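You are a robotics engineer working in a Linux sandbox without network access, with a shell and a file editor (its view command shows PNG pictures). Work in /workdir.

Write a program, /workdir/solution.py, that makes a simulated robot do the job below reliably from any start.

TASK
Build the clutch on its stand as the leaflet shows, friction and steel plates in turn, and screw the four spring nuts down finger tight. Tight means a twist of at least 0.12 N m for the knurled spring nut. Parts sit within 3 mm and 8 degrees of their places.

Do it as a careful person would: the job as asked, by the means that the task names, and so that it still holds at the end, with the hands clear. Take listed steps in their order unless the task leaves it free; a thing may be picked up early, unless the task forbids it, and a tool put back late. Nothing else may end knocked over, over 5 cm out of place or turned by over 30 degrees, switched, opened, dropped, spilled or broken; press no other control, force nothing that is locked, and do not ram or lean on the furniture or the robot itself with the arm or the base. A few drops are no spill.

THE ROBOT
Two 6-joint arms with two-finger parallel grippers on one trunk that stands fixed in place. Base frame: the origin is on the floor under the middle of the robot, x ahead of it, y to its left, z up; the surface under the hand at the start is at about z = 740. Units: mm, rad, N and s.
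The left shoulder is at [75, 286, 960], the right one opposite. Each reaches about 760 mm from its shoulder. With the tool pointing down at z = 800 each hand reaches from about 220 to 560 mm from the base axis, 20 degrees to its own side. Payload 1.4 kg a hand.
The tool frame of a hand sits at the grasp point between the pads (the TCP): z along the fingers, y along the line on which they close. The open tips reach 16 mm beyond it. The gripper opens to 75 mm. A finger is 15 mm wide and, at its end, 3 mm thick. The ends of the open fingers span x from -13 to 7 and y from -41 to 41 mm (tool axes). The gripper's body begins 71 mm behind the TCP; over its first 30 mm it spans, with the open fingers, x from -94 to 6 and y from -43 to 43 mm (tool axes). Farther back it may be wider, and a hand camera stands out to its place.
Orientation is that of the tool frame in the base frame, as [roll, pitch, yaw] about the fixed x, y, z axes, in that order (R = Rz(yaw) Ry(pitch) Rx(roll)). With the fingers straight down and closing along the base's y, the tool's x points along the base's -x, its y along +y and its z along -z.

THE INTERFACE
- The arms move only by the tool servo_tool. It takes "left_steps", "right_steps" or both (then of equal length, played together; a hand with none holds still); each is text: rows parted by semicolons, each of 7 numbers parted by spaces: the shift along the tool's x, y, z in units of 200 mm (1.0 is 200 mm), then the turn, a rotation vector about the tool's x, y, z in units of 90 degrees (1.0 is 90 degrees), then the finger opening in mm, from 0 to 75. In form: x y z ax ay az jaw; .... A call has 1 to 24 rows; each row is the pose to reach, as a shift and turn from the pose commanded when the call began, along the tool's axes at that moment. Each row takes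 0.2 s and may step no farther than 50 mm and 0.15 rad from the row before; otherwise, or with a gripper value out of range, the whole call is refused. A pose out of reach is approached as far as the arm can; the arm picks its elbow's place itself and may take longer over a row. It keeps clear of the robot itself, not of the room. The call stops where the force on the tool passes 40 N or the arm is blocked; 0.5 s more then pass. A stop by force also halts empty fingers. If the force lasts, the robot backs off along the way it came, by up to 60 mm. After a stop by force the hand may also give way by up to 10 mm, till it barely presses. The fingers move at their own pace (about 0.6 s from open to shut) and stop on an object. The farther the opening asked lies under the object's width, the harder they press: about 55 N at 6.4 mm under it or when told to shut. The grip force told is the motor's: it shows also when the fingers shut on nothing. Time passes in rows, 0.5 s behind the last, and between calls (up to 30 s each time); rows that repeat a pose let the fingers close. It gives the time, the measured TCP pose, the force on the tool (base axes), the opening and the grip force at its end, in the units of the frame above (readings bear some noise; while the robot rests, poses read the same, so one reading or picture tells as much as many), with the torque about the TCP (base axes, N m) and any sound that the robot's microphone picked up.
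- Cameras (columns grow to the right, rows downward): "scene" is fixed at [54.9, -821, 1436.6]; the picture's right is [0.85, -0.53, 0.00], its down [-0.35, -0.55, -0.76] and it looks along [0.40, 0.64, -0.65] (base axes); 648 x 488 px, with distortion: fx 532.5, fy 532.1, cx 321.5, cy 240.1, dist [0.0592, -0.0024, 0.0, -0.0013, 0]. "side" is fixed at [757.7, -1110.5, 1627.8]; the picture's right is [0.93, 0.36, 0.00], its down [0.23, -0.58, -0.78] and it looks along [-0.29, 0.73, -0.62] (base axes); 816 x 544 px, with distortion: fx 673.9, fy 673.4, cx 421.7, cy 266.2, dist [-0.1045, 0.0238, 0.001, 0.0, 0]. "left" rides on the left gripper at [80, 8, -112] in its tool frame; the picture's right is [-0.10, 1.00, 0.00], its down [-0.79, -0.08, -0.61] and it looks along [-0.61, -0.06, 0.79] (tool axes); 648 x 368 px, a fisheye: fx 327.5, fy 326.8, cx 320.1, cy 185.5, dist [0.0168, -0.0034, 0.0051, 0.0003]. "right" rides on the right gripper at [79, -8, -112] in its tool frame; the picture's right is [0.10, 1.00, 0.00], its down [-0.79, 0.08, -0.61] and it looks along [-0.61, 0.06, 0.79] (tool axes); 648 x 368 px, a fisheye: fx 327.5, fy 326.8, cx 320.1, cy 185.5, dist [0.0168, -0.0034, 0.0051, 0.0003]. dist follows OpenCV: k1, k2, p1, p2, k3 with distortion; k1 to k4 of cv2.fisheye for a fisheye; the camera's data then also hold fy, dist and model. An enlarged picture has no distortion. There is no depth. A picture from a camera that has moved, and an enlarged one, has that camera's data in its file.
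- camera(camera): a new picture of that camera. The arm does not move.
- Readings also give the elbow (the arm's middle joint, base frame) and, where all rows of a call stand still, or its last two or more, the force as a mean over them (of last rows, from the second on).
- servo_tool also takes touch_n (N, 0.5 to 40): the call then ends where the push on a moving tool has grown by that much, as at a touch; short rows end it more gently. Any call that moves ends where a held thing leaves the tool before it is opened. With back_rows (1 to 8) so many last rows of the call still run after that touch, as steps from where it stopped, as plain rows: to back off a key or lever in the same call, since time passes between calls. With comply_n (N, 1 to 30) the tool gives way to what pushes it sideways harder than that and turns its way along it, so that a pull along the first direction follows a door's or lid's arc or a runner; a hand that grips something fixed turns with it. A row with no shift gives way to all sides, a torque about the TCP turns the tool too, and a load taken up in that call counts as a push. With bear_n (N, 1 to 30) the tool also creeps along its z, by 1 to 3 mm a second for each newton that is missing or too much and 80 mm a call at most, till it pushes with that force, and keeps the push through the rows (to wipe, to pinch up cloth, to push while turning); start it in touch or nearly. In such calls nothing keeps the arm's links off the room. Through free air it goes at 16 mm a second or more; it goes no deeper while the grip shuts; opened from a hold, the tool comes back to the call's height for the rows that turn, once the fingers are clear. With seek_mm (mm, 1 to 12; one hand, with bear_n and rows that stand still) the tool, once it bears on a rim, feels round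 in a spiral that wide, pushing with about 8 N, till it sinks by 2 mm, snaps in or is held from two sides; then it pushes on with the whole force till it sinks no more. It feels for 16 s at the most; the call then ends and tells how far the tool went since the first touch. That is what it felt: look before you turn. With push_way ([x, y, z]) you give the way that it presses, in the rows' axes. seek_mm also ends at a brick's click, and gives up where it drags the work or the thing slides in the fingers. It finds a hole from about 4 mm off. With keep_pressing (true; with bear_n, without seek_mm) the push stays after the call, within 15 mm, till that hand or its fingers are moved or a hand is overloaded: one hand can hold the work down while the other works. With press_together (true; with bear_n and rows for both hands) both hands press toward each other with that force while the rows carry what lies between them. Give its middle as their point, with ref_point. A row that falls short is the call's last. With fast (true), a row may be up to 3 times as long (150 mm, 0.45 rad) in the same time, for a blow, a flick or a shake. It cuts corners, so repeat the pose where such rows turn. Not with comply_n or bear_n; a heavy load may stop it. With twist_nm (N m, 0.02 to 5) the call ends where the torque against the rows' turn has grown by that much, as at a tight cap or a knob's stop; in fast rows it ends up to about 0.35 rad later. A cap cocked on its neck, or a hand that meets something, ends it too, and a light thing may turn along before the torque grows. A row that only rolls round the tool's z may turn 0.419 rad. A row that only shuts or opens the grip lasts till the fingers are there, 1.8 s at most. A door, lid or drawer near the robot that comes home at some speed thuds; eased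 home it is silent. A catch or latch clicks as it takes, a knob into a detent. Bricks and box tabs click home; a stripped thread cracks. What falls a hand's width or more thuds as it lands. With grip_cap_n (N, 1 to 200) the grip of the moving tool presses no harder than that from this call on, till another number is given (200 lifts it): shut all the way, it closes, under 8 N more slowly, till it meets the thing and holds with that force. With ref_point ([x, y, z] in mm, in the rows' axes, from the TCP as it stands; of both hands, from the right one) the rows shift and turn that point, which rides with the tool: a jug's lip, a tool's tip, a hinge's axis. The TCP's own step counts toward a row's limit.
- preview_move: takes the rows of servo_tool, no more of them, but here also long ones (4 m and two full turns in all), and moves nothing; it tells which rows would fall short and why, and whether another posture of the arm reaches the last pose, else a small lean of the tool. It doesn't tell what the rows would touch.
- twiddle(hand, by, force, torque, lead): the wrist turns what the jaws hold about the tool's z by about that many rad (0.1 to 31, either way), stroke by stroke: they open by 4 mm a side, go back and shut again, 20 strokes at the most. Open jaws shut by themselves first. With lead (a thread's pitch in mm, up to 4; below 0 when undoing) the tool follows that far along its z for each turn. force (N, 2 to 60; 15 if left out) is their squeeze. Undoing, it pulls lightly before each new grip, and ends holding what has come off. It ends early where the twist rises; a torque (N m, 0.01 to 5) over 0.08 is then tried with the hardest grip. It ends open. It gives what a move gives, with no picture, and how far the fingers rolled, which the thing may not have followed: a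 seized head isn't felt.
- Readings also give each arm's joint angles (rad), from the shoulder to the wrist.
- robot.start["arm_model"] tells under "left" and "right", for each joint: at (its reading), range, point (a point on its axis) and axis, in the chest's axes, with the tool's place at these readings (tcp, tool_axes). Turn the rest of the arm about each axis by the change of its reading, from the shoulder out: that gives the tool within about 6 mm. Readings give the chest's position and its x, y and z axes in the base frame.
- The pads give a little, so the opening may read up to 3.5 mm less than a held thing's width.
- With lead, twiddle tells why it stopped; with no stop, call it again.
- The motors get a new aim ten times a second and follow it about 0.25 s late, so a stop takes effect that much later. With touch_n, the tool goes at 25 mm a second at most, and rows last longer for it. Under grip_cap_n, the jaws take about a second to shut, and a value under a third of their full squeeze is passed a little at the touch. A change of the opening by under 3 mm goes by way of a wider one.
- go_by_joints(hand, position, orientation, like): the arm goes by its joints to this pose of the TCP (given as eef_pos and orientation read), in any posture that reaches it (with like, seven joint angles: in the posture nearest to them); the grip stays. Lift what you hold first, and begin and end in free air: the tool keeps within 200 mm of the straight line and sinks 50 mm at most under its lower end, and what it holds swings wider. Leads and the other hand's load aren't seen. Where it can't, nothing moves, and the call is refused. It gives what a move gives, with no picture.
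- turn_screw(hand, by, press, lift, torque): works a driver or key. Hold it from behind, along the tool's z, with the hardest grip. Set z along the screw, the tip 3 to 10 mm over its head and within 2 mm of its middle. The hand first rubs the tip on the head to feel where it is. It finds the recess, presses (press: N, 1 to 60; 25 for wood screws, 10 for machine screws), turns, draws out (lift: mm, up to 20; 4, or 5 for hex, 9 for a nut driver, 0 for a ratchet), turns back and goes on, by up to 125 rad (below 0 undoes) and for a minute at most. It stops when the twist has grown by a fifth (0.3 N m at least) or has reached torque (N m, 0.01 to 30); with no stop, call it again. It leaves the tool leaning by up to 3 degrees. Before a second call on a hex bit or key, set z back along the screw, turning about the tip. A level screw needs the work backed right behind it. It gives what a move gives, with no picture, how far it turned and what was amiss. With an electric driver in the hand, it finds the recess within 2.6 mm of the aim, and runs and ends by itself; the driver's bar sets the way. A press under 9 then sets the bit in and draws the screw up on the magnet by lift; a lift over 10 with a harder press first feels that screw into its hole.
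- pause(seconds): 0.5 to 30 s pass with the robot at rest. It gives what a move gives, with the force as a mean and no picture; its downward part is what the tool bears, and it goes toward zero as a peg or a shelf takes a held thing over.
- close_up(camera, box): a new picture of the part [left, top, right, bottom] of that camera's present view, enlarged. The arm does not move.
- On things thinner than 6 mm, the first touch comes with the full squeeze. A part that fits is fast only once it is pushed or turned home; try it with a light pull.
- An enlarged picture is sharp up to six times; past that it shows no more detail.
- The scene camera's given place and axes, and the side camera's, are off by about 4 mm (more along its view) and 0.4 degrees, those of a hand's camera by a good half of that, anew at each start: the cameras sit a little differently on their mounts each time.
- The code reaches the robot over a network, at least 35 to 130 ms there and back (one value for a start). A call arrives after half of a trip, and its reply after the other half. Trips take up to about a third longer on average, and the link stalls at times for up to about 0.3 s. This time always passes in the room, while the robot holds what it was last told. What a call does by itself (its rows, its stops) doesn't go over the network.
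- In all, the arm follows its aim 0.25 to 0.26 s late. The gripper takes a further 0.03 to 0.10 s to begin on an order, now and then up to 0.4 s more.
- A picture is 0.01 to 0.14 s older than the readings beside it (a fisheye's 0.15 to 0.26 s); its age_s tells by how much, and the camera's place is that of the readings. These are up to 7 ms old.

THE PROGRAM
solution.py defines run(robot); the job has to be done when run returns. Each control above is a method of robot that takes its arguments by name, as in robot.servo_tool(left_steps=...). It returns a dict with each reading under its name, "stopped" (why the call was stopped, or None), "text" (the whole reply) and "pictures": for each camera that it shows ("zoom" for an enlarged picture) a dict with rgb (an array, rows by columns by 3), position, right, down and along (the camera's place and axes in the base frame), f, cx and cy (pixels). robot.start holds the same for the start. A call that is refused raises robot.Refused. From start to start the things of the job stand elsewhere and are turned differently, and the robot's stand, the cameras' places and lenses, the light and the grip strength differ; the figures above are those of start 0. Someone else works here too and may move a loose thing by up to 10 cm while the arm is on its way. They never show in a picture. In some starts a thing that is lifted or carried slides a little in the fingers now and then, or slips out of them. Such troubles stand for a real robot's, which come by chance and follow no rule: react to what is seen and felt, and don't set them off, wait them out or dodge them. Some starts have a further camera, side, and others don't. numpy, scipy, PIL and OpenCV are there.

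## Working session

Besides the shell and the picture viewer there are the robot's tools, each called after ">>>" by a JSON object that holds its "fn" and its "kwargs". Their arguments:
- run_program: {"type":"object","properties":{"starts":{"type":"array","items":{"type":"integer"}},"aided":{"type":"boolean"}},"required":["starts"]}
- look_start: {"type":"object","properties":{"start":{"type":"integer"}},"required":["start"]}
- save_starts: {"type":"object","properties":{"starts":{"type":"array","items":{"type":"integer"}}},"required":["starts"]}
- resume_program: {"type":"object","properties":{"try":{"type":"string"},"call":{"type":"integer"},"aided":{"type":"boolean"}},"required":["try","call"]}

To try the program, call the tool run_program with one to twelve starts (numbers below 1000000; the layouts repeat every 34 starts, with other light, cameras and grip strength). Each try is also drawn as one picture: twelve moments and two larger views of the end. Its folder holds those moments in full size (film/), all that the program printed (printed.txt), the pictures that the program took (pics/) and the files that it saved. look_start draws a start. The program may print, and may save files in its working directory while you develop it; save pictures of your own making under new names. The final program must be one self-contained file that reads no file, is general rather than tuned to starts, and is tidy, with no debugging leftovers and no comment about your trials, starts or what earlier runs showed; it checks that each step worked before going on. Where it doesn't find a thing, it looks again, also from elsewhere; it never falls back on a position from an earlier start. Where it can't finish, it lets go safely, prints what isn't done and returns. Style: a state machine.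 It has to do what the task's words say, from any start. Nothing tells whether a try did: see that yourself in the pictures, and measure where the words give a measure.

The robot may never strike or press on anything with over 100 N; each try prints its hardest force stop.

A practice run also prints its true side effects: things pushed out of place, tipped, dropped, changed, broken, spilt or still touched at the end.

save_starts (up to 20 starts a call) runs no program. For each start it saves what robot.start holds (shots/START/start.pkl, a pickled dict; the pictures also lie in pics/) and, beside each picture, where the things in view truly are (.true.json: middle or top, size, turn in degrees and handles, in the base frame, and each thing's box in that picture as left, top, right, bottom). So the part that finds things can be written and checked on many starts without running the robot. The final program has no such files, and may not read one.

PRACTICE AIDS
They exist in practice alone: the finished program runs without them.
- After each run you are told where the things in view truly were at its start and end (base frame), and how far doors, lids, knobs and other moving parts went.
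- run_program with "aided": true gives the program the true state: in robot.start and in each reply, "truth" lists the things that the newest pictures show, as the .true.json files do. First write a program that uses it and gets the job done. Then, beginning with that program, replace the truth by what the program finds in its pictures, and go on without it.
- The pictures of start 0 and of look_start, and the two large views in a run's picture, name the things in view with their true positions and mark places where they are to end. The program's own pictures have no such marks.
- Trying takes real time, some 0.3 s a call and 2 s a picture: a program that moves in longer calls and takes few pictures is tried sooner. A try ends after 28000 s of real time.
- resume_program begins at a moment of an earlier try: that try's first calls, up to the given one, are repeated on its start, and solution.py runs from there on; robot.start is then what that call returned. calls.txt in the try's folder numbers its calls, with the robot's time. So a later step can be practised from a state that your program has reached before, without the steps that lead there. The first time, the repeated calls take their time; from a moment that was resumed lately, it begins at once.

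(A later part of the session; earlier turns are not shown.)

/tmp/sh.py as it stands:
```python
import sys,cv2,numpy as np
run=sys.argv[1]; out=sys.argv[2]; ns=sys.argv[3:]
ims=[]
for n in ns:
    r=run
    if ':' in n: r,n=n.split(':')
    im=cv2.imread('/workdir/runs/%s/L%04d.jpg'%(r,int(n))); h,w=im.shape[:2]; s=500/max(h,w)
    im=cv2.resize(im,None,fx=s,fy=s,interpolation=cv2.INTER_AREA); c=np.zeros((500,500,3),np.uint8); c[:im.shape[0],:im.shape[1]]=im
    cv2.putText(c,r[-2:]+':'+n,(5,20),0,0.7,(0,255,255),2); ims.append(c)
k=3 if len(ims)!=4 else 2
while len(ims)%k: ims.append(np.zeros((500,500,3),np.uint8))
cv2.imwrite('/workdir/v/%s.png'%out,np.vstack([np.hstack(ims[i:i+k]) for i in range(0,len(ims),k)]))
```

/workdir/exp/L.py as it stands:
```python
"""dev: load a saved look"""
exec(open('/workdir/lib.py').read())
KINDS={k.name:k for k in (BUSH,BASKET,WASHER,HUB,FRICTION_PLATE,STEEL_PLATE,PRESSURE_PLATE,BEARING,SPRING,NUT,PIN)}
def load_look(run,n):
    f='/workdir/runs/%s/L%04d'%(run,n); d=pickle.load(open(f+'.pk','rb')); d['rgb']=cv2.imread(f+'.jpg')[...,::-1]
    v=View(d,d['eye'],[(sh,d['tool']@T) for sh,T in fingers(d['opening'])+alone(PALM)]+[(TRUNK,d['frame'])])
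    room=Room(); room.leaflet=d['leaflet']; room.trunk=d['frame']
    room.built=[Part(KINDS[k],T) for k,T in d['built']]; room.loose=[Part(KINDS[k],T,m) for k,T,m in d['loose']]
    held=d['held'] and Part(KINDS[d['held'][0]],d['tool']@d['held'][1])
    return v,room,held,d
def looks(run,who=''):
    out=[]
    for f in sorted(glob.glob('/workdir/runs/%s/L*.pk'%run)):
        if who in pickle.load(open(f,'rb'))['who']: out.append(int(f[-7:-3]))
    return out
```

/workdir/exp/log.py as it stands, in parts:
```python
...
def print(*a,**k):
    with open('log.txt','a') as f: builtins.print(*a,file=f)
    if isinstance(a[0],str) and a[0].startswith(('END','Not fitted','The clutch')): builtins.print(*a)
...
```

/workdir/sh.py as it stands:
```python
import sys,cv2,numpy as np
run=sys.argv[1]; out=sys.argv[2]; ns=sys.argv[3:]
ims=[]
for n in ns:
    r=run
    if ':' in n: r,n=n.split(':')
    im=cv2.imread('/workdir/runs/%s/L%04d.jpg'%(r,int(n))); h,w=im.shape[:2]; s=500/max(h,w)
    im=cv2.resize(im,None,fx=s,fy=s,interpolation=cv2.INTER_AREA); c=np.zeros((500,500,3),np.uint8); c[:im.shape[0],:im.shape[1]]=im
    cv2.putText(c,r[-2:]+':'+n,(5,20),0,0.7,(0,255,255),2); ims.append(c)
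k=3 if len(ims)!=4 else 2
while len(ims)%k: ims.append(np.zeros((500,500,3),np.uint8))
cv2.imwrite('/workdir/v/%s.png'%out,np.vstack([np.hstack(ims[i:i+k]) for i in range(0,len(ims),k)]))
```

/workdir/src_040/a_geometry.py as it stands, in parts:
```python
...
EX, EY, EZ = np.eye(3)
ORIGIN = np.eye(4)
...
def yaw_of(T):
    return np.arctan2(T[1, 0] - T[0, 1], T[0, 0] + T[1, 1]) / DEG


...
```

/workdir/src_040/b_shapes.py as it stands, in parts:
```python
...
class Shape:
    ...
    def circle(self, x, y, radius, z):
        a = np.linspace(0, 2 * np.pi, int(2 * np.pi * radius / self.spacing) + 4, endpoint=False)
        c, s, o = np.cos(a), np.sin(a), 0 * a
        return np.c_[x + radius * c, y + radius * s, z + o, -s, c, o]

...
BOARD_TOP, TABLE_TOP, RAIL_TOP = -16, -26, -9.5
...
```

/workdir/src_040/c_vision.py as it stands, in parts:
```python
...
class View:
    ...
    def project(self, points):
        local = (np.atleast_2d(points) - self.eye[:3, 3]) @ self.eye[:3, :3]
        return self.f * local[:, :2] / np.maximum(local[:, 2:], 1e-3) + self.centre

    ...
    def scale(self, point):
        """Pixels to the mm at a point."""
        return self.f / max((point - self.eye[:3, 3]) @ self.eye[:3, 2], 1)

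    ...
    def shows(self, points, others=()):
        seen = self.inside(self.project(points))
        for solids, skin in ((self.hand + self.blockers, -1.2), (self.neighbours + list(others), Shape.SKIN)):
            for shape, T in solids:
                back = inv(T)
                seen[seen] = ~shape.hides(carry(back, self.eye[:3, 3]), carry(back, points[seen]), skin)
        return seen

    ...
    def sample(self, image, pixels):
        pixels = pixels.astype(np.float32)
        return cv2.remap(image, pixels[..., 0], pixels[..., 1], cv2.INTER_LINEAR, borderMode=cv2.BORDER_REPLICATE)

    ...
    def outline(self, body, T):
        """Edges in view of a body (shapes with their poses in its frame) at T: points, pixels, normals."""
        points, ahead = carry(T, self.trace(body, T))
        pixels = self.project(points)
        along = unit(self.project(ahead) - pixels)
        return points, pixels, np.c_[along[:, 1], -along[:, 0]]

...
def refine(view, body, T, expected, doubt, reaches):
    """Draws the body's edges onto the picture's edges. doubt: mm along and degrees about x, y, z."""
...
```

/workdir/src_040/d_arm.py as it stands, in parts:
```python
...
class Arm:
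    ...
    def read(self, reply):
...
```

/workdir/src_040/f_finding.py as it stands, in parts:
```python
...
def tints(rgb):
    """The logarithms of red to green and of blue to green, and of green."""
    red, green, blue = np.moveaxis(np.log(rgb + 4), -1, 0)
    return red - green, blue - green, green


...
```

```bash
cd /workdir; for r in 34 35 36 42 49 63 67 39 44 55; do echo "== $r"; python3 - $r <<'P'
import sys,re,itertools
n='';out=[]
for l in open('/workdir/runs/040_start%s/log.txt'%sys.argv[1]):
    if l.startswith('['): n=l.split()[0][1:-1]; k=l.split()[3]
    if l.startswith('[') and 'STAGE' in l: out.append((n,k,'stage'))
    elif re.match('[A-Z][a-z]+:',l): out.append((n,k,re.sub(r'stopped in row \d+ \(\w+ hand\): ','',l.strip())[:60]))
s=[]
for key,g in itertools.groupby(out,key=lambda o:o[1:]):
    g=list(g); s.append('%s %s %s%s'%(g[0][0],key[0],key[1],' x%d'%len(g) if len(g)>1 else ''))
print('; '.join(s))
P
done
```

```text
== 34
159 #3 Choose: no hub is seen within reach; 296 #7 Pick: the held thing left the tool; the commanded pose is no; 343 #8 Pick: the held thing left the tool; the commanded pose is no; 443 #10 Fit: the held thing left the tool; the commanded pose is now; 730 #16 stage; 853 #17 Fit: the spring nut does not go in; 941 #17 stage; 1038 #18 stage x2; 1122 #18 Check: the spring nut is not to be seen in its place; 1169 #18 Choose: no spring nut is seen within reach x5
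== 35
521 #12 Pick: the held thing left the tool; the commanded pose is no; 758 #16 Pick: the spring nut is not where it was; 881 #17 Fit: a pose is out of reach; 907 #17 stage; 932 #17 Fit: a pose is out of reach; 962 #17 stage; 987 #17 Fit: the arm was blocked; the commanded pose is now the meas; 1013 #17 stage; 1013 #17 Stage: the held thing left the tool; the commanded pose is n; 1022 #17 Pick: the held thing left the tool; the commanded pose is no; 1052 #17 stage x2; 1099 #17 Fit: a pose is out of reach; 1120 #17 stage; 1260 #18 Fit: the spring nut does not go in; 1386 #18 stage; 1412 #18 Fit: the held thing left the tool; the commanded pose is now; 1432 #18 stage x2; 1479 #18 Fit: the spring nut does not go in; 1580 #18 stage; 1605 #18 Fit: the spring nut does not go in; 1707 #18 stage; 1730 #18 Fit: the spring nut does not go in; 1869 #18 stage; 1869 #18 Stage: the held thing left the tool; the commanded pose is n; 1891 #18 Fit: the spring nut does not go in; 2006 #18 stage; 2029 #18 Fit: the spring nut does not go in; 2118 #18 stage; 2140 #18 Fit: the spring nut does not go in
== 36
98 #1 stage; 315 #7 Pick: the held thing left the tool; the commanded pose is no; 345 #7 Fit: the held thing left the tool; the commanded pose is now; 389 #7 Choose: no steel plate is seen within reach x5
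== 42
60 #0 stage; 589 #15 Check: the spring nut is not seated; 595 #15 Pick: the spring nut is not where it was; 600 #15 Pick: the fingers missed the spring nut; 610 #15 Pick: the spring nut is not where it was x2; 634 #15 Pick: the fingers do not get down beside the spring nut x4
== 49
383 #10 stage; 823 #18 Pick: the spring nut is not where it was; 844 #18 stage x2; 901 #18 Check: the spring nut is not to be seen in its place; 948 #18 Choose: no spring nut is seen within reach x5
== 63
45 #0 Choose: no bush is seen within reach; 102 #1 Pick: the basket is not where it was; 312 #7 Pick: the held thing left the tool; the commanded pose is no x2; 459 #10 stage; 572 #13 Pick: out of reach; 580 #13 Recover: out of reach x14; 594 #13 Finish: out of reach
== 67
49 #0 Pick: the fingers do not get down beside the bush; 60 #0 Look: no clear way for the arm x4; 63 #0 Recover: out of reach x10; 73 #0 Finish: out of reach
== 39
212 #5 Choose: no steel plate is seen within reach x5
== 44
103 #1 stage; 163 #2 Fit: the clutch is not to be seen; 168 #2 stage; 193 #2 Fit: the clutch is not to be seen; 198 #2 stage; 223 #2 Fit: the clutch is not to be seen; 228 #2 stage; 240 #2 Pick: the fingers missed the thrust washer; 267 #2 Fit: the clutch is not to be seen; 276 #2 stage; 300 #2 Fit: the clutch is not to be seen; 305 #2 stage; 316 #2 Pick: the thrust washer is not where it was; 335 #2 Fit: the clutch is not to be seen; 340 #2 stage; 366 #2 Fit: the clutch is not to be seen; 371 #2 stage
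== 55
61 #0 stage; 570 #15 Fit: the spring nut does not go in; 647 #15 stage; 845 #17 Check: the spring nut is not seated; 851 #17 Pick: the spring nut is not where it was x4; 863 #17 Pick: the fingers missed the spring nut; 888 #17 stage; 1024 #18 Choose: no spring nut is seen within reach x5
```

```bash
cd /workdir; grep -n "known" runs/040_start39/log.txt | head -2 | tr ';' '\n' | grep -i "plate\|hub\|basket"; cat > /tmp/t3.py <<'P'
exec(open('/workdir/exp/L.py').read())
for r in ('040_start39','040_start36','040_start34','040_start63'):
  ns=looks(r,'glance')[:8]
  for n in ns:
    v,room,held,d=load_look(r,n)
    out=[]
    for x,y in ((14.5,-360),(-142.5,-360),(14.5,360),(-142.5,360),(14.5,215),(-142,-215)):
        a=np.arange(0,2*np.pi,.1); s=[]
        for radius in (44,24):
            p=np.c_[x+radius*np.cos(a),y+radius*np.sin(a),-6+0*a]; p=p[v.shows(p)]
            if len(p)>12:
                t=tints(v.sample(v.rgb,v.project(p)[None])); s.append('%.2f/%.2f'%(np.median(t[0]),np.median(t[1])))
        if len(s)==2: out.append('(%d,%d) %s'%(x,y,' '.join(s)))
    if out: print(r[9:],n,'; '.join(out))
P
python3 /tmp/t3.py; ls runs/040_start39/L00[34]*.jpg | head -12
```

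```text
 pressure_plate[  15. -235.   -5.] t0 y82 m0.51
 friction_plate[ 13. 216.  -6.] t0 y0 m0.46
 basket[-144.  215.   -1.] t0 y0 m0.45
 hub[-144. -215.   10.] t0 y0 m0.44
 friction_plate[ 13. 360.  -7.] t0 y0 m0.43
 friction_plate[-145.  361.   -6.] t0 y0 m0.43 leaflet [158.2  62.9   3. ] 227
 steel_plate[-144. -361.   -6.] t0 y0 m0.69
 pressure_plate[  16. -234.   -6.] t0 y81 m0.53
 friction_plate[ 13. 360.  -7.] t0 y0 m0.43
 friction_plate[-145.  361.   -6.] t0 y0 m0.43 leaflet [158.2  62.9   3. ] 227
39 30 (-142,-360) -0.10/0.08 0.09/-0.25; (-142,-215) -0.08/0.03 -0.08/0.03
39 34 (14,-360) -0.11/0.08 0.08/-0.23
39 36 (14,-360) -0.03/-0.02 0.08/-0.24; (-142,-360) -0.09/0.05 0.10/-0.23; (-142,-215) -0.07/0.02 -0.09/0.03
39 39 (14,360) 0.29/-0.23 0.20/-0.35; (-142,360) 0.29/-0.24 0.20/-0.35
39 41 (14,215) 0.28/-0.23 0.20/-0.33
39 43 (14,360) 0.28/-0.23 0.20/-0.33; (14,215) 0.24/-0.23 0.20/-0.33
39 45 (14,360) 0.24/-0.25 0.20/-0.33; (-142,360) 0.20/-0.22 0.20/-0.31; (14,215) 0.21/-0.28 0.20/-0.35
36 30 (14,-360) 0.15/-0.06 0.21/-0.25; (14,215) 0.30/-0.24 0.25/-0.35; (-142,-215) 0.20/-0.26 0.20/-0.25
36 34 (14,-360) 0.02/0.06 0.22/-0.26
36 36 (14,-360) 0.20/-0.21 0.22/-0.26; (-142,-360) 0.08/-0.01 0.22/-0.26; (-142,-215) 0.20/-0.27 0.20/-0.28
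36 39 (14,360) 0.28/-0.20 0.22/-0.33; (-142,360) 0.25/-0.17 0.21/-0.29; (14,215) 0.27/-0.19 0.22/-0.31
36 41 (14,215) 0.27/-0.19 0.20/-0.29
36 43 (14,360) 0.21/-0.19 0.21/-0.28; (14,215) 0.21/-0.19 0.20/-0.28
36 45 (14,360) 0.23/-0.22 0.22/-0.32; (-142,360) 0.20/-0.19 0.20/-0.27; (14,215) 0.21/-0.27 0.20/-0.28
34 30 (14,-360) 0.06/-0.07 0.15/-0.22; (14,215) 0.25/-0.27 0.21/-0.37; (-142,-215) 0.15/-0.26 0.15/-0.26
34 34 (14,-360) -0.05/0.07 0.16/-0.25
34 36 (14,-360) 0.10/-0.12 0.15/-0.25; (-142,-360) 0.01/0.00 0.16/-0.25; (-142,-215) 0.16/-0.30 0.16/-0.30
34 39 (14,360) 0.23/-0.22 0.19/-0.35; (-142,360) 0.20/-0.18 0.25/-0.34; (14,215) 0.25/-0.24 0.24/-0.38
34 41 (14,215) 0.26/-0.23 0.19/-0.32
34 43 (14,360) 0.18/-0.22 0.19/-0.33; (14,215) 0.19/-0.25 0.19/-0.32
34 45 (14,360) 0.20/-0.23 0.19/-0.35; (-142,360) 0.18/-0.23 0.18/-0.31; (14,215) 0.20/-0.29 0.19/-0.34
63 30 (14,-360) 0.08/-0.11 0.12/-0.22; (14,215) 0.20/-0.25 0.17/-0.33; (-142,-215) -0.02/0.00 -0.02/0.01
63 34 (14,-360) 0.00/-0.01 0.13/-0.25
63 36 (14,-360) 0.13/-0.20 0.13/-0.24; (-142,-360) 0.09/-0.11 0.15/-0.24; (-142,-215) -0.01/-0.04 -0.03/0.01
63 39 (14,360) 0.20/-0.21 0.14/-0.30; (-142,360) 0.22/-0.19 0.12/-0.30
63 41 (14,215) 0.19/-0.17 0.13/-0.29
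63 43 (14,360) 0.14/-0.18 0.13/-0.28; (14,215) 0.14/-0.18 0.12/-0.27
63 45 (14,360) 0.14/-0.21 0.14/-0.31; (-142,360) 0.12/-0.19 0.13/-0.26; (14,215) 0.13/-0.26 0.13/-0.30
runs/040_start39/L0030.jpg
runs/040_start39/L0032.jpg
runs/040_start39/L0034.jpg
runs/040_start39/L0036.jpg
runs/040_start39/L0039.jpg
runs/040_start39/L0041.jpg
runs/040_start39/L0043.jpg
runs/040_start39/L0045.jpg
runs/040_start39/L0047.jpg
```

```bash
cd /workdir; sed -n '/^class View/,/def project/p' src/c_vision.py; cat > /tmp/t4.py <<'P'
exec(open('/workdir/exp/L.py').read())
for run in sorted(glob.glob('runs/039_*')+glob.glob('runs/040_*')):
  r=run[5:]
  if r[:3]=='040' and os.path.exists('runs/039'+r[3:]): continue
  D={}
  for n in looks(r,'glance')[:8]:
    v,room,held,d=load_look(r,n)
    g=np.array([(x,y,BOARD_TOP) for x in range(-210,90,10) for y in range(-420,420,10)],float); t=np.array([(x,y,TABLE_TOP) for x in (-250,-260,110,120) for y in range(-420,420,10)],float)
    for k,p in (('wood',g),('table',t)):
        p=p[v.shows(p)]
        if len(p)>20: D.setdefault((d['side'],k),[]).append(np.median(np.array(tints(v.sample(v.rgb,v.project(p)[None]))).reshape(3,-1),1))
  print(r,' | '.join('%s %s %.2f %.2f l%.1f ±%.2f'%(k[0][0],k[1],*np.median(x,0),np.std(np.array(x)[:,0]-np.array(x)[:,1])) for k,x in sorted(D.items())))
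P
sed -i '1a import os' /tmp/t4.py; python3 /tmp/t4.py
```

```text
class View:
    """An undistorted picture and the pose of its camera.

    Solids may stand in the way: the hand, blockers that are roughly known, and neighbours
    that are known exactly.
    """

    def __init__(self, picture, eye, hand):
        self.eye, self.hand, self.blockers, self.neighbours = eye, hand, [], []
        self.f, self.centre = picture["f"], np.array([picture["cx"], picture["cy"]])
        self.rgb = cv2.GaussianBlur(picture["rgb"].astype(np.float32), (0, 0), 0.8)
        self.develop()

    def develop(self):
        self.tone = 8 * np.sqrt(self.rgb + 6)
        self.size = np.array(self.rgb.shape[1::-1])
        self.maps, self.traces = {}, []

    def shrunk(self, factor):
        small = copy(self)
        small.rgb = cv2.resize(self.rgb, None, fx=1 / factor, fy=1 / factor, interpolation=cv2.INTER_AREA)
        small.f, small.centre = self.f / factor, (self.centre + 0.5) / factor - 0.5
        small.develop()
        return small

    def project(self, points):
039_start34 l table 0.03 -0.06 l4.7 ±0.03 | l wood 0.17 -0.29 l4.9 ±0.02 | r table 0.03 -0.05 l4.6 ±0.03 | r wood 0.16 -0.28 l4.9 ±0.02
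039_start35 l table 0.06 -0.03 l4.8 ±0.00 | l wood 0.19 -0.25 l5.0 ±0.02 | r table 0.06 -0.06 l4.8 ±0.00 | r wood 0.17 -0.27 l5.1 ±0.00
039_start36 l table 0.04 -0.02 l4.7 ±0.01 | l wood 0.18 -0.26 l4.9 ±0.01 | r table 0.09 -0.05 l4.7 ±0.02 | r wood 0.22 -0.28 l4.9 ±0.01
039_start38 l table 0.01 -0.05 l4.4 ±0.00 | l wood 0.16 -0.29 l4.7 ±0.01 | r table 0.05 -0.07 l4.6 ±0.00 | r wood 0.18 -0.31 l5.0 ±0.00
039_start41 l table 0.07 -0.11 l4.7 ±0.01 | l wood 0.20 -0.36 l4.9 ±0.01 | r table 0.02 -0.08 l4.7 ±0.01 | r wood 0.14 -0.32 l5.0 ±0.01
039_start42 l table 0.09 -0.15 l4.7 ±0.02 | l wood 0.23 -0.40 l4.9 ±0.01 | r table 0.08 -0.12 l4.7 ±0.02 | r wood 0.20 -0.36 l4.9 ±0.01
039_start43 l table 0.09 -0.09 l4.5 ±0.01 | l wood 0.23 -0.33 l4.7 ±0.01 | r table 0.11 -0.10 l4.6 ±0.00 | r wood 0.23 -0.34 l4.8 ±0.01
039_start49 l table 0.06 -0.09 l4.8 ±0.02 | l wood 0.19 -0.33 l4.9 ±0.01 | r table 0.06 -0.10 l4.8 ±0.01 | r wood 0.18 -0.32 l5.1 ±0.01
039_start51 l table 0.08 -0.11 l4.7 ±0.01 | l wood 0.21 -0.34 l5.0 ±0.01 | r table 0.05 -0.10 l4.7 ±0.00 | r wood 0.18 -0.33 l5.0 ±0.01
039_start54 l table -0.00 -0.01 l5.0 ±0.03 | l wood 0.13 -0.22 l5.1 ±0.02 | r table -0.00 -0.01 l4.9 ±0.01 | r wood 0.12 -0.22 l5.2 ±0.01
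039_start63 l table -0.01 -0.03 l4.9 ±0.00 | l wood 0.11 -0.25 l5.1 ±0.01 | r table 0.01 -0.04 l4.8 ±0.00 | r wood 0.14 -0.26 l5.0 ±0.00
039_start67 l table 0.07 -0.07 l4.7 ±0.01 | l wood 0.20 -0.29 l4.9 ±0.01 | r table 0.02 -0.04 l4.8 ±0.00 | r wood 0.15 -0.26 l5.0 ±0.00
040_start39 l table 0.06 -0.08 l4.9 ±0.07 | l wood 0.19 -0.31 l5.0 ±0.01 | r table -0.04 -0.01 l4.9 ±0.00 | r wood 0.08 -0.24 l5.1 ±0.00
040_start44 l table 0.04 -0.06 l4.6 ±0.01 | l wood 0.19 -0.30 l4.8 ±0.01 | r table 0.05 -0.06 l4.6 ±0.03 | r wood 0.18 -0.31 l4.9 ±0.01
040_start55 l table 0.03 -0.07 l4.7 ±0.02 | l wood 0.17 -0.32 l4.9 ±0.01 | r table 0.02 -0.05 l4.7 ±0.01 | r wood 0.16 -0.30 l4.9 ±0.01
```

```bash
cd /workdir; ./lg 040_start44 86 170 190 | grep -v "mate\|known"; python3 sh.py 040_start44 a $(python3 -c "
import glob
print(*[int(f[-8:-4]) for f in sorted(glob.glob('runs/040_start44/L*.jpg')) if 88<int(f[-8:-4])<166][:12])")
```

```text
 L87 see_site<check m=0.40 n=539 [1.8 -0.2 -1. -0.2 0.4 0. ]
 L87 placed m=0.40 n=281 [0.1 -0. 0.2 -0.1 -0.7 0. ] TRUE [0. 0. 9.9] y-3 t0
[87] t132 w207 #1 LOOK right release_bearing[86. 104. -13.] t0 y0 m0.51 r19 yaw 15 tilt 45 w28 stage TRUE [86. 103. -16.] y19 t0
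 L89 look<advance m=0.42 n=128 [13.2 1.3 3.9 0.2 -0.8 -0.4]
 L89 found spring_nut[31. 92. -9.] t0 y5 m0.66; release_bearing[89. 105. -13.] t0 y3 m0.56
[89] t136 w218 #1 PICK right release_bearing[89. 105. -13.] t0 y3 m0.56 r19 yaw 7 tilt 50 w28 stage TRUE [86. 103. -16.] y19 t0
 L92 seen release_bearing[76. 102. -14.] t1 y3 m0.64 [-12.6 -2.7 -1.4]
 L95 seen release_bearing[87. 105. -12.] t1 y3 m0.46 [-1.4 0.1 0.1]
 sink left -1.0 [-1. -0.4 0.4]
 L103 hold [-0.1 0.5 -0.6 0.1 0.8 0. ] tilt 1.0 open 26.1 sq 48 TRUE [84. 104. 28.] y19 t0
[103] t162 w245 #1 STAGE
 let go at [-73.6 -164.9 -14.2] tilt 2 [-0.6 -0.1 0.7]
[112] t180 w270 #1 LOOK right basket[-144. 215. -0.] t0 y0 m0.38 r27 yaw 45 tilt 30 w32 TRUE [-143. 215. -16.5] y-90 t0
 L114 look<advance m=0.35 n=535 [-0.1 1.6 -0.1 -0. 0.4 -0.5]
 L114 found basket[-144. 215. -2.] t0 y0 m0.31
[114] t184 w276 #1 PICK right basket[-144. 215. -2.] t0 y0 m0.31 r27 yaw 45 tilt 30 w32 TRUE [-143. 215. -16.5] y-90 t0
 L117 part m=0.31 n=886 [-0.5 1.5 0.8]
 L120 part m=0.25 n=1030 [0.6 -1.1 0.5]
 sink left -0.2 [-1.3 0.3 0.8]
 L126 hold [-0.4 0.3 -1. 0.1 -0.1 0.1] tilt 3.0 open 31.2 sq 54 TRUE [-153. 206. 11.5] y-90 t3
[126] t204 w305 #1 FIT
 L129 hold [0.1 0. -0.1 0. 0. -0. ] tilt 0.6 open 31.2 sq 55 TRUE [-35. 110. 60.5] y-120 t1
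 L130 see_site<fit m=0.38 n=565 [1.6 0.1 0.7 0.3 0. -0. ] held [-36. 110.2 61.2] TRUE [-35. 110. 60.5] y-120 t1
 L136 line_up<enter m=0.42 n=36 [-0.3 0.2 0.7 0. 0. 0. ] held [0.9 1. 32.3] TRUE [2. 1. 30.5] y-120 t0
 lined up [0. 0. 28.5] [0.9 1. 3.8 -0. -0.5 -0. ]
 sink left -1.5 [-2. -1.1 -3.7]
 lower left [-0.2 0.2 -1.3] [0.8 0. -1.5]
 L142 enter<fit m=0.27 n=199 [-0.9 -0.1 0.1 -0.1 -0.1 0.1] held [0.6 0.2 10.2] TRUE [1. 1. 10.5] y-120 t0
 let go at [0.6 0.2 10.2] tilt 0 [-3.1 -0.3 -1. ]
[144] t230 w349 #1 CHECK
 L146 see_site<check m=0.30 n=1569 [1.4 0.9 1.5 -0.2 0.1 -0. ]
 L146 placed m=0.30 n=1201 [0. 0.1 0. 0.1 -0. -0.1] TRUE [1. 1. 9.5] y-120 t0
[146] t231 w353 #2 LOOK right thrust_washer[-188. 112. -8.] t0 y-6 m0.69 r27 yaw 30 tilt 30 w32 TRUE [-187. 112. -8.9] y-90 t0
 L148 look<advance m=0.48 n=119 [0.9 0.7 -5.1 0. -1.4 -0.2]
 L148 found thrust_washer[-187. 114. -8.] t0 y2 m0.69
[148] t234 w358 #2 PICK right thrust_washer[-187. 114. -8.] t0 y2 m0.69 r27 yaw 45 tilt 30 w32 TRUE [-187. 112. -8.9] y-90 t0
 L151 part m=0.41 n=250 [-1.5 0.7 3.9]
 L154 part m=0.34 n=249 [-0. -0.2 0.1]
 L157 part m=0.34 n=249 [-0.3 0.4 -0. ]
 sink left -0.9 [-0.6 -0.1 0.8]
 L163 hold [0.2 -0.2 -0.1 0. 1.5 -0. ] tilt 1.8 open 30.6 sq 51 TRUE [-189. 114. 37.] y-90 t0
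[163] t259 w393 #2 FIT
 L166 hold [-0. 0. 0. 0.1 0. 0. ] tilt 0.5 open 30.6 sq 51 TRUE [-2. 1. 56.] y-122 t1
 L167 see_site<fit m=0.12 n=1268 [-7.4 -2.7 -5.9 0.2 0.4 0. ] held [-0.9 1.2 56.3] TRUE [-2. 1. 56.] y-122 t1
 L167 see_site<fit m=0.13 n=1257 [-8.9 -3. -7.9 -0.3 0. 0. ] held [-0.9 1.2 56.3] TRUE [-2. 1. 56.] y-122 t1
Fit: the clutch is not to be seen
[167] t264 w403 #2 RECOVER
[168] t265 w404 #2 STAGE
 let go at [-119.5 149.7 -11.5] tilt 11 [-1.7 -0.9 0.5]
```

View /workdir/v/a.png

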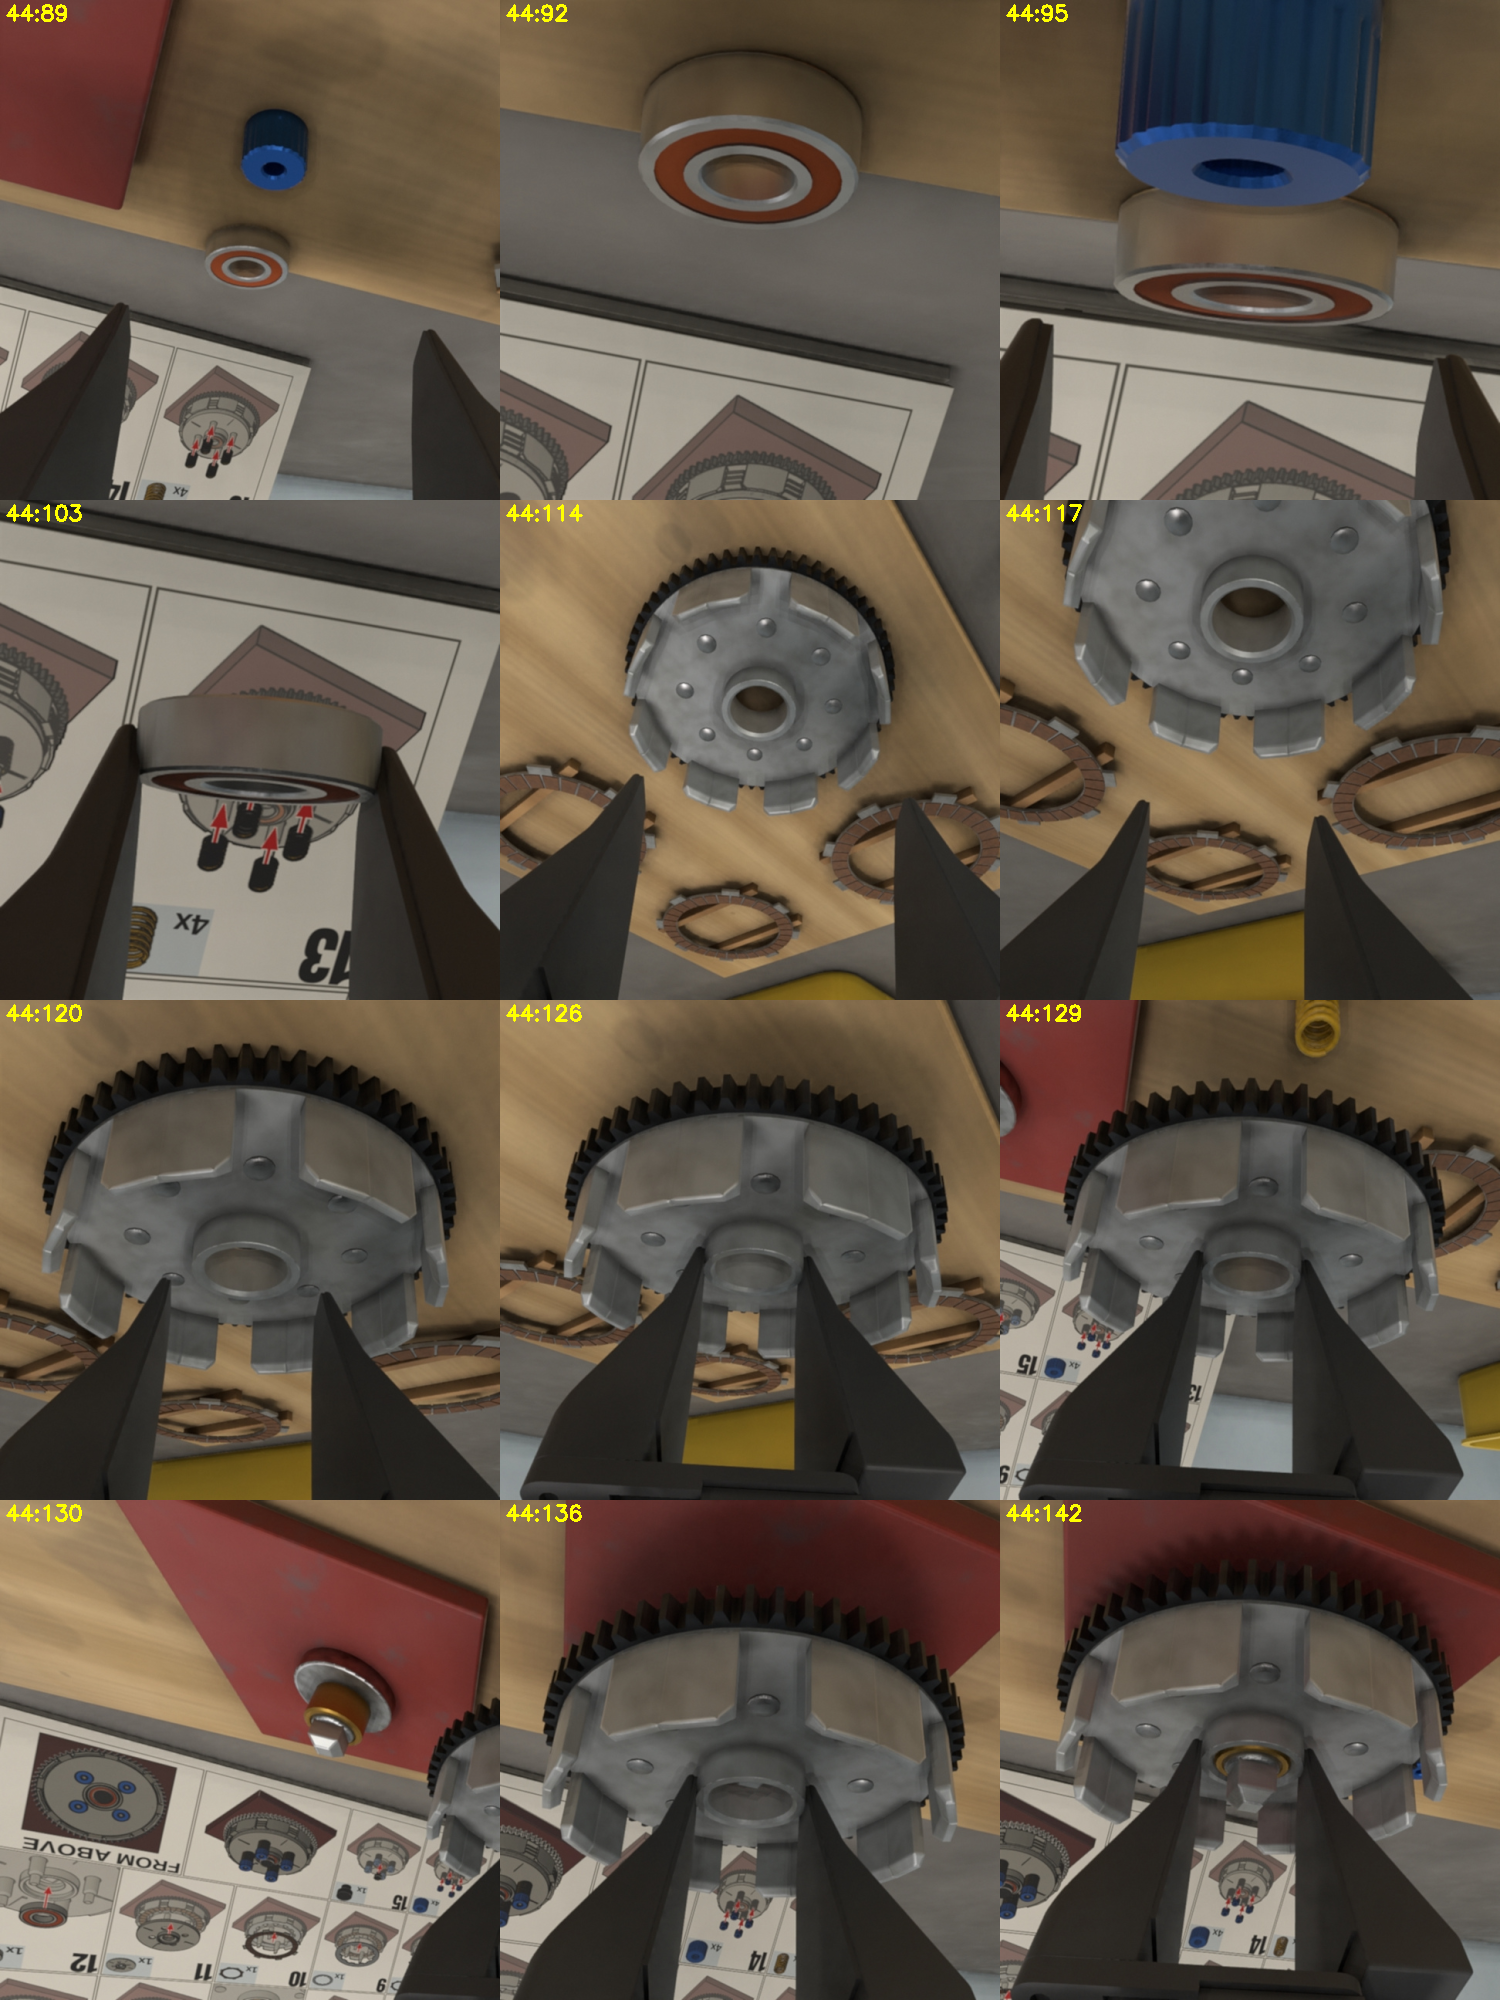

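```bash
cd /workdir; grep "see_site\|TRUE.*washer" runs/040_start44/log.txt | sed -n '4,30p' | cut -c1-170; cat > /tmp/t5.py <<'P'
exec(open('/workdir/exp/L.py').read())
ims=[]
for n in (167,193):
    v,room,held,d=load_look('040_start44',n)
    v.blockers.append((held.kind.shape,held.T))
    print(n,v.size,v.scale(EZ*25),[p.T[:3,3] for p in room.built],[yaw_of(p.T) for p in room.built])
    body=room.assembly
    f=refine(v,body,ORIGIN,ORIGIN,[3,3,3,1,1,.1],(6,4,3,2)); print(f.match,f.count,f.T[:3,3])
    ims.append(cv2.imread('runs/040_start44/L%04d.jpg'%n))
    im=np.clip(v.rgb,0,255).astype(np.uint8)[...,::-1].copy()
    P,px,nn=v.outline(body,ORIGIN)
    for u in px: cv2.circle(im,tuple(np.round(u).astype(int)),1,(0,255,0),-1)
    ims.append(im)
cv2.imwrite('v/a.png',np.vstack([np.hstack([cv2.resize(i,(760,760)) for i in ims[k:k+2]]) for k in (0,2)]))
P
python3 /tmp/t5.py
```

```text
   L146 see_site<check m=0.30 n=1569 [ 1.4  0.9  1.5 -0.2  0.1 -0. ] 
   L167 see_site<fit m=0.12 n=1268 [-7.4 -2.7 -5.9  0.2  0.4  0. ] held [-0.9  1.2 56.3] TRUE [-2.  1. 56.] y-122 t1
   L167 see_site<fit m=0.13 n=1257 [-8.9 -3.  -7.9 -0.3  0.   0. ] held [-0.9  1.2 56.3] TRUE [-2.  1. 56.] y-122 t1
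   L197 see_site<fit m=0.11 n=1206 [-9.4 -0.3 -5.8  0.3  0.  -0. ] held [-0.3  0.1 53.4] TRUE [-1.  0. 52.] y-117 t1
   L197 see_site<fit m=0.13 n=1198 [-10.   -0.1  -7.8  -0.3  -0.2   0. ] held [-0.3  0.1 53.4] TRUE [-1.  0. 52.] y-117 t1
   L227 see_site<fit m=0.10 n=1240 [-7.6  0.2 -7.4 -0.  -0.   0. ] held [-4.  -2.4 55.2] TRUE [-5. -3. 55.] y-111 t0
   L227 see_site<fit m=0.13 n=1230 [-9.9 -1.5 -8.1 -0.  -0.1 -0. ] held [-4.  -2.4 55.2] TRUE [-5. -3. 55.] y-111 t0
   L271 see_site<fit m=0.12 n=1250 [-8.1 -0.9 -6.4  0.3 -0.3  0. ] held [-0.2  0.3 58.2] TRUE [-1.  1. 57.] y-107 t0
   L271 see_site<fit m=0.13 n=1192 [-11.1   0.4  -8.7  -0.1  -0.4   0. ] held [11.2 -0.1 66.8] TRUE [-1.  1. 57.] y-107 t0
   L304 see_site<fit m=0.11 n=1215 [-9.7  0.5 -5.2  0.   0.3  0. ] held [-1.2  0.1 56.8] TRUE [-2.  0. 56.] y-108 t0
   L304 see_site<fit m=0.12 n=1213 [-9.2 -2.3 -8.3 -0.   0.  -0. ] held [-1.2  0.1 56.8] TRUE [-2.  0. 56.] y-108 t0
   L339 see_site<fit m=0.12 n=1231 [-7.8 -3.3 -5.7  0.2  0.4 -0. ] held [ 0.  -0.6 57.7] TRUE [-1.  0. 57.] y-72 t0
   L339 see_site<fit m=0.12 n=1190 [-10.2  -0.7  -8.6   0.   -0.4   0. ] held [ 0.  -0.6 57.7] TRUE [-1.  0. 57.] y-72 t0
   L370 see_site<fit m=0.12 n=1235 [-7.9 -2.8 -6.  -0.3  0.2 -0. ] held [-2.  -1.2 54.5] TRUE [-2. -1. 53.] y-131 t2
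   L370 see_site<fit m=0.12 n=1222 [-7.6 -2.4 -8.5  0.1  0.2  0. ] held [-2.  -1.2 54.5] TRUE [-2. -1. 53.] y-131 t2
167 [648 648] 3.4782654147845085 [array([ 0.,  0., 10.]), array([ 0.04,  0.07, 10.  ])] [np.float64(0.0), np.float64(-30.143353133780042)]
0.04893165884670664 1320 [-0.08  0.13 -0.04]
193 [648 648] 9.64535968686573 [array([ 0.,  0., 10.]), array([ 0.04,  0.07, 10.  ])] [np.float64(0.0), np.float64(-30.143353133780042)]
0.0 0 [0. 0. 0.]
```

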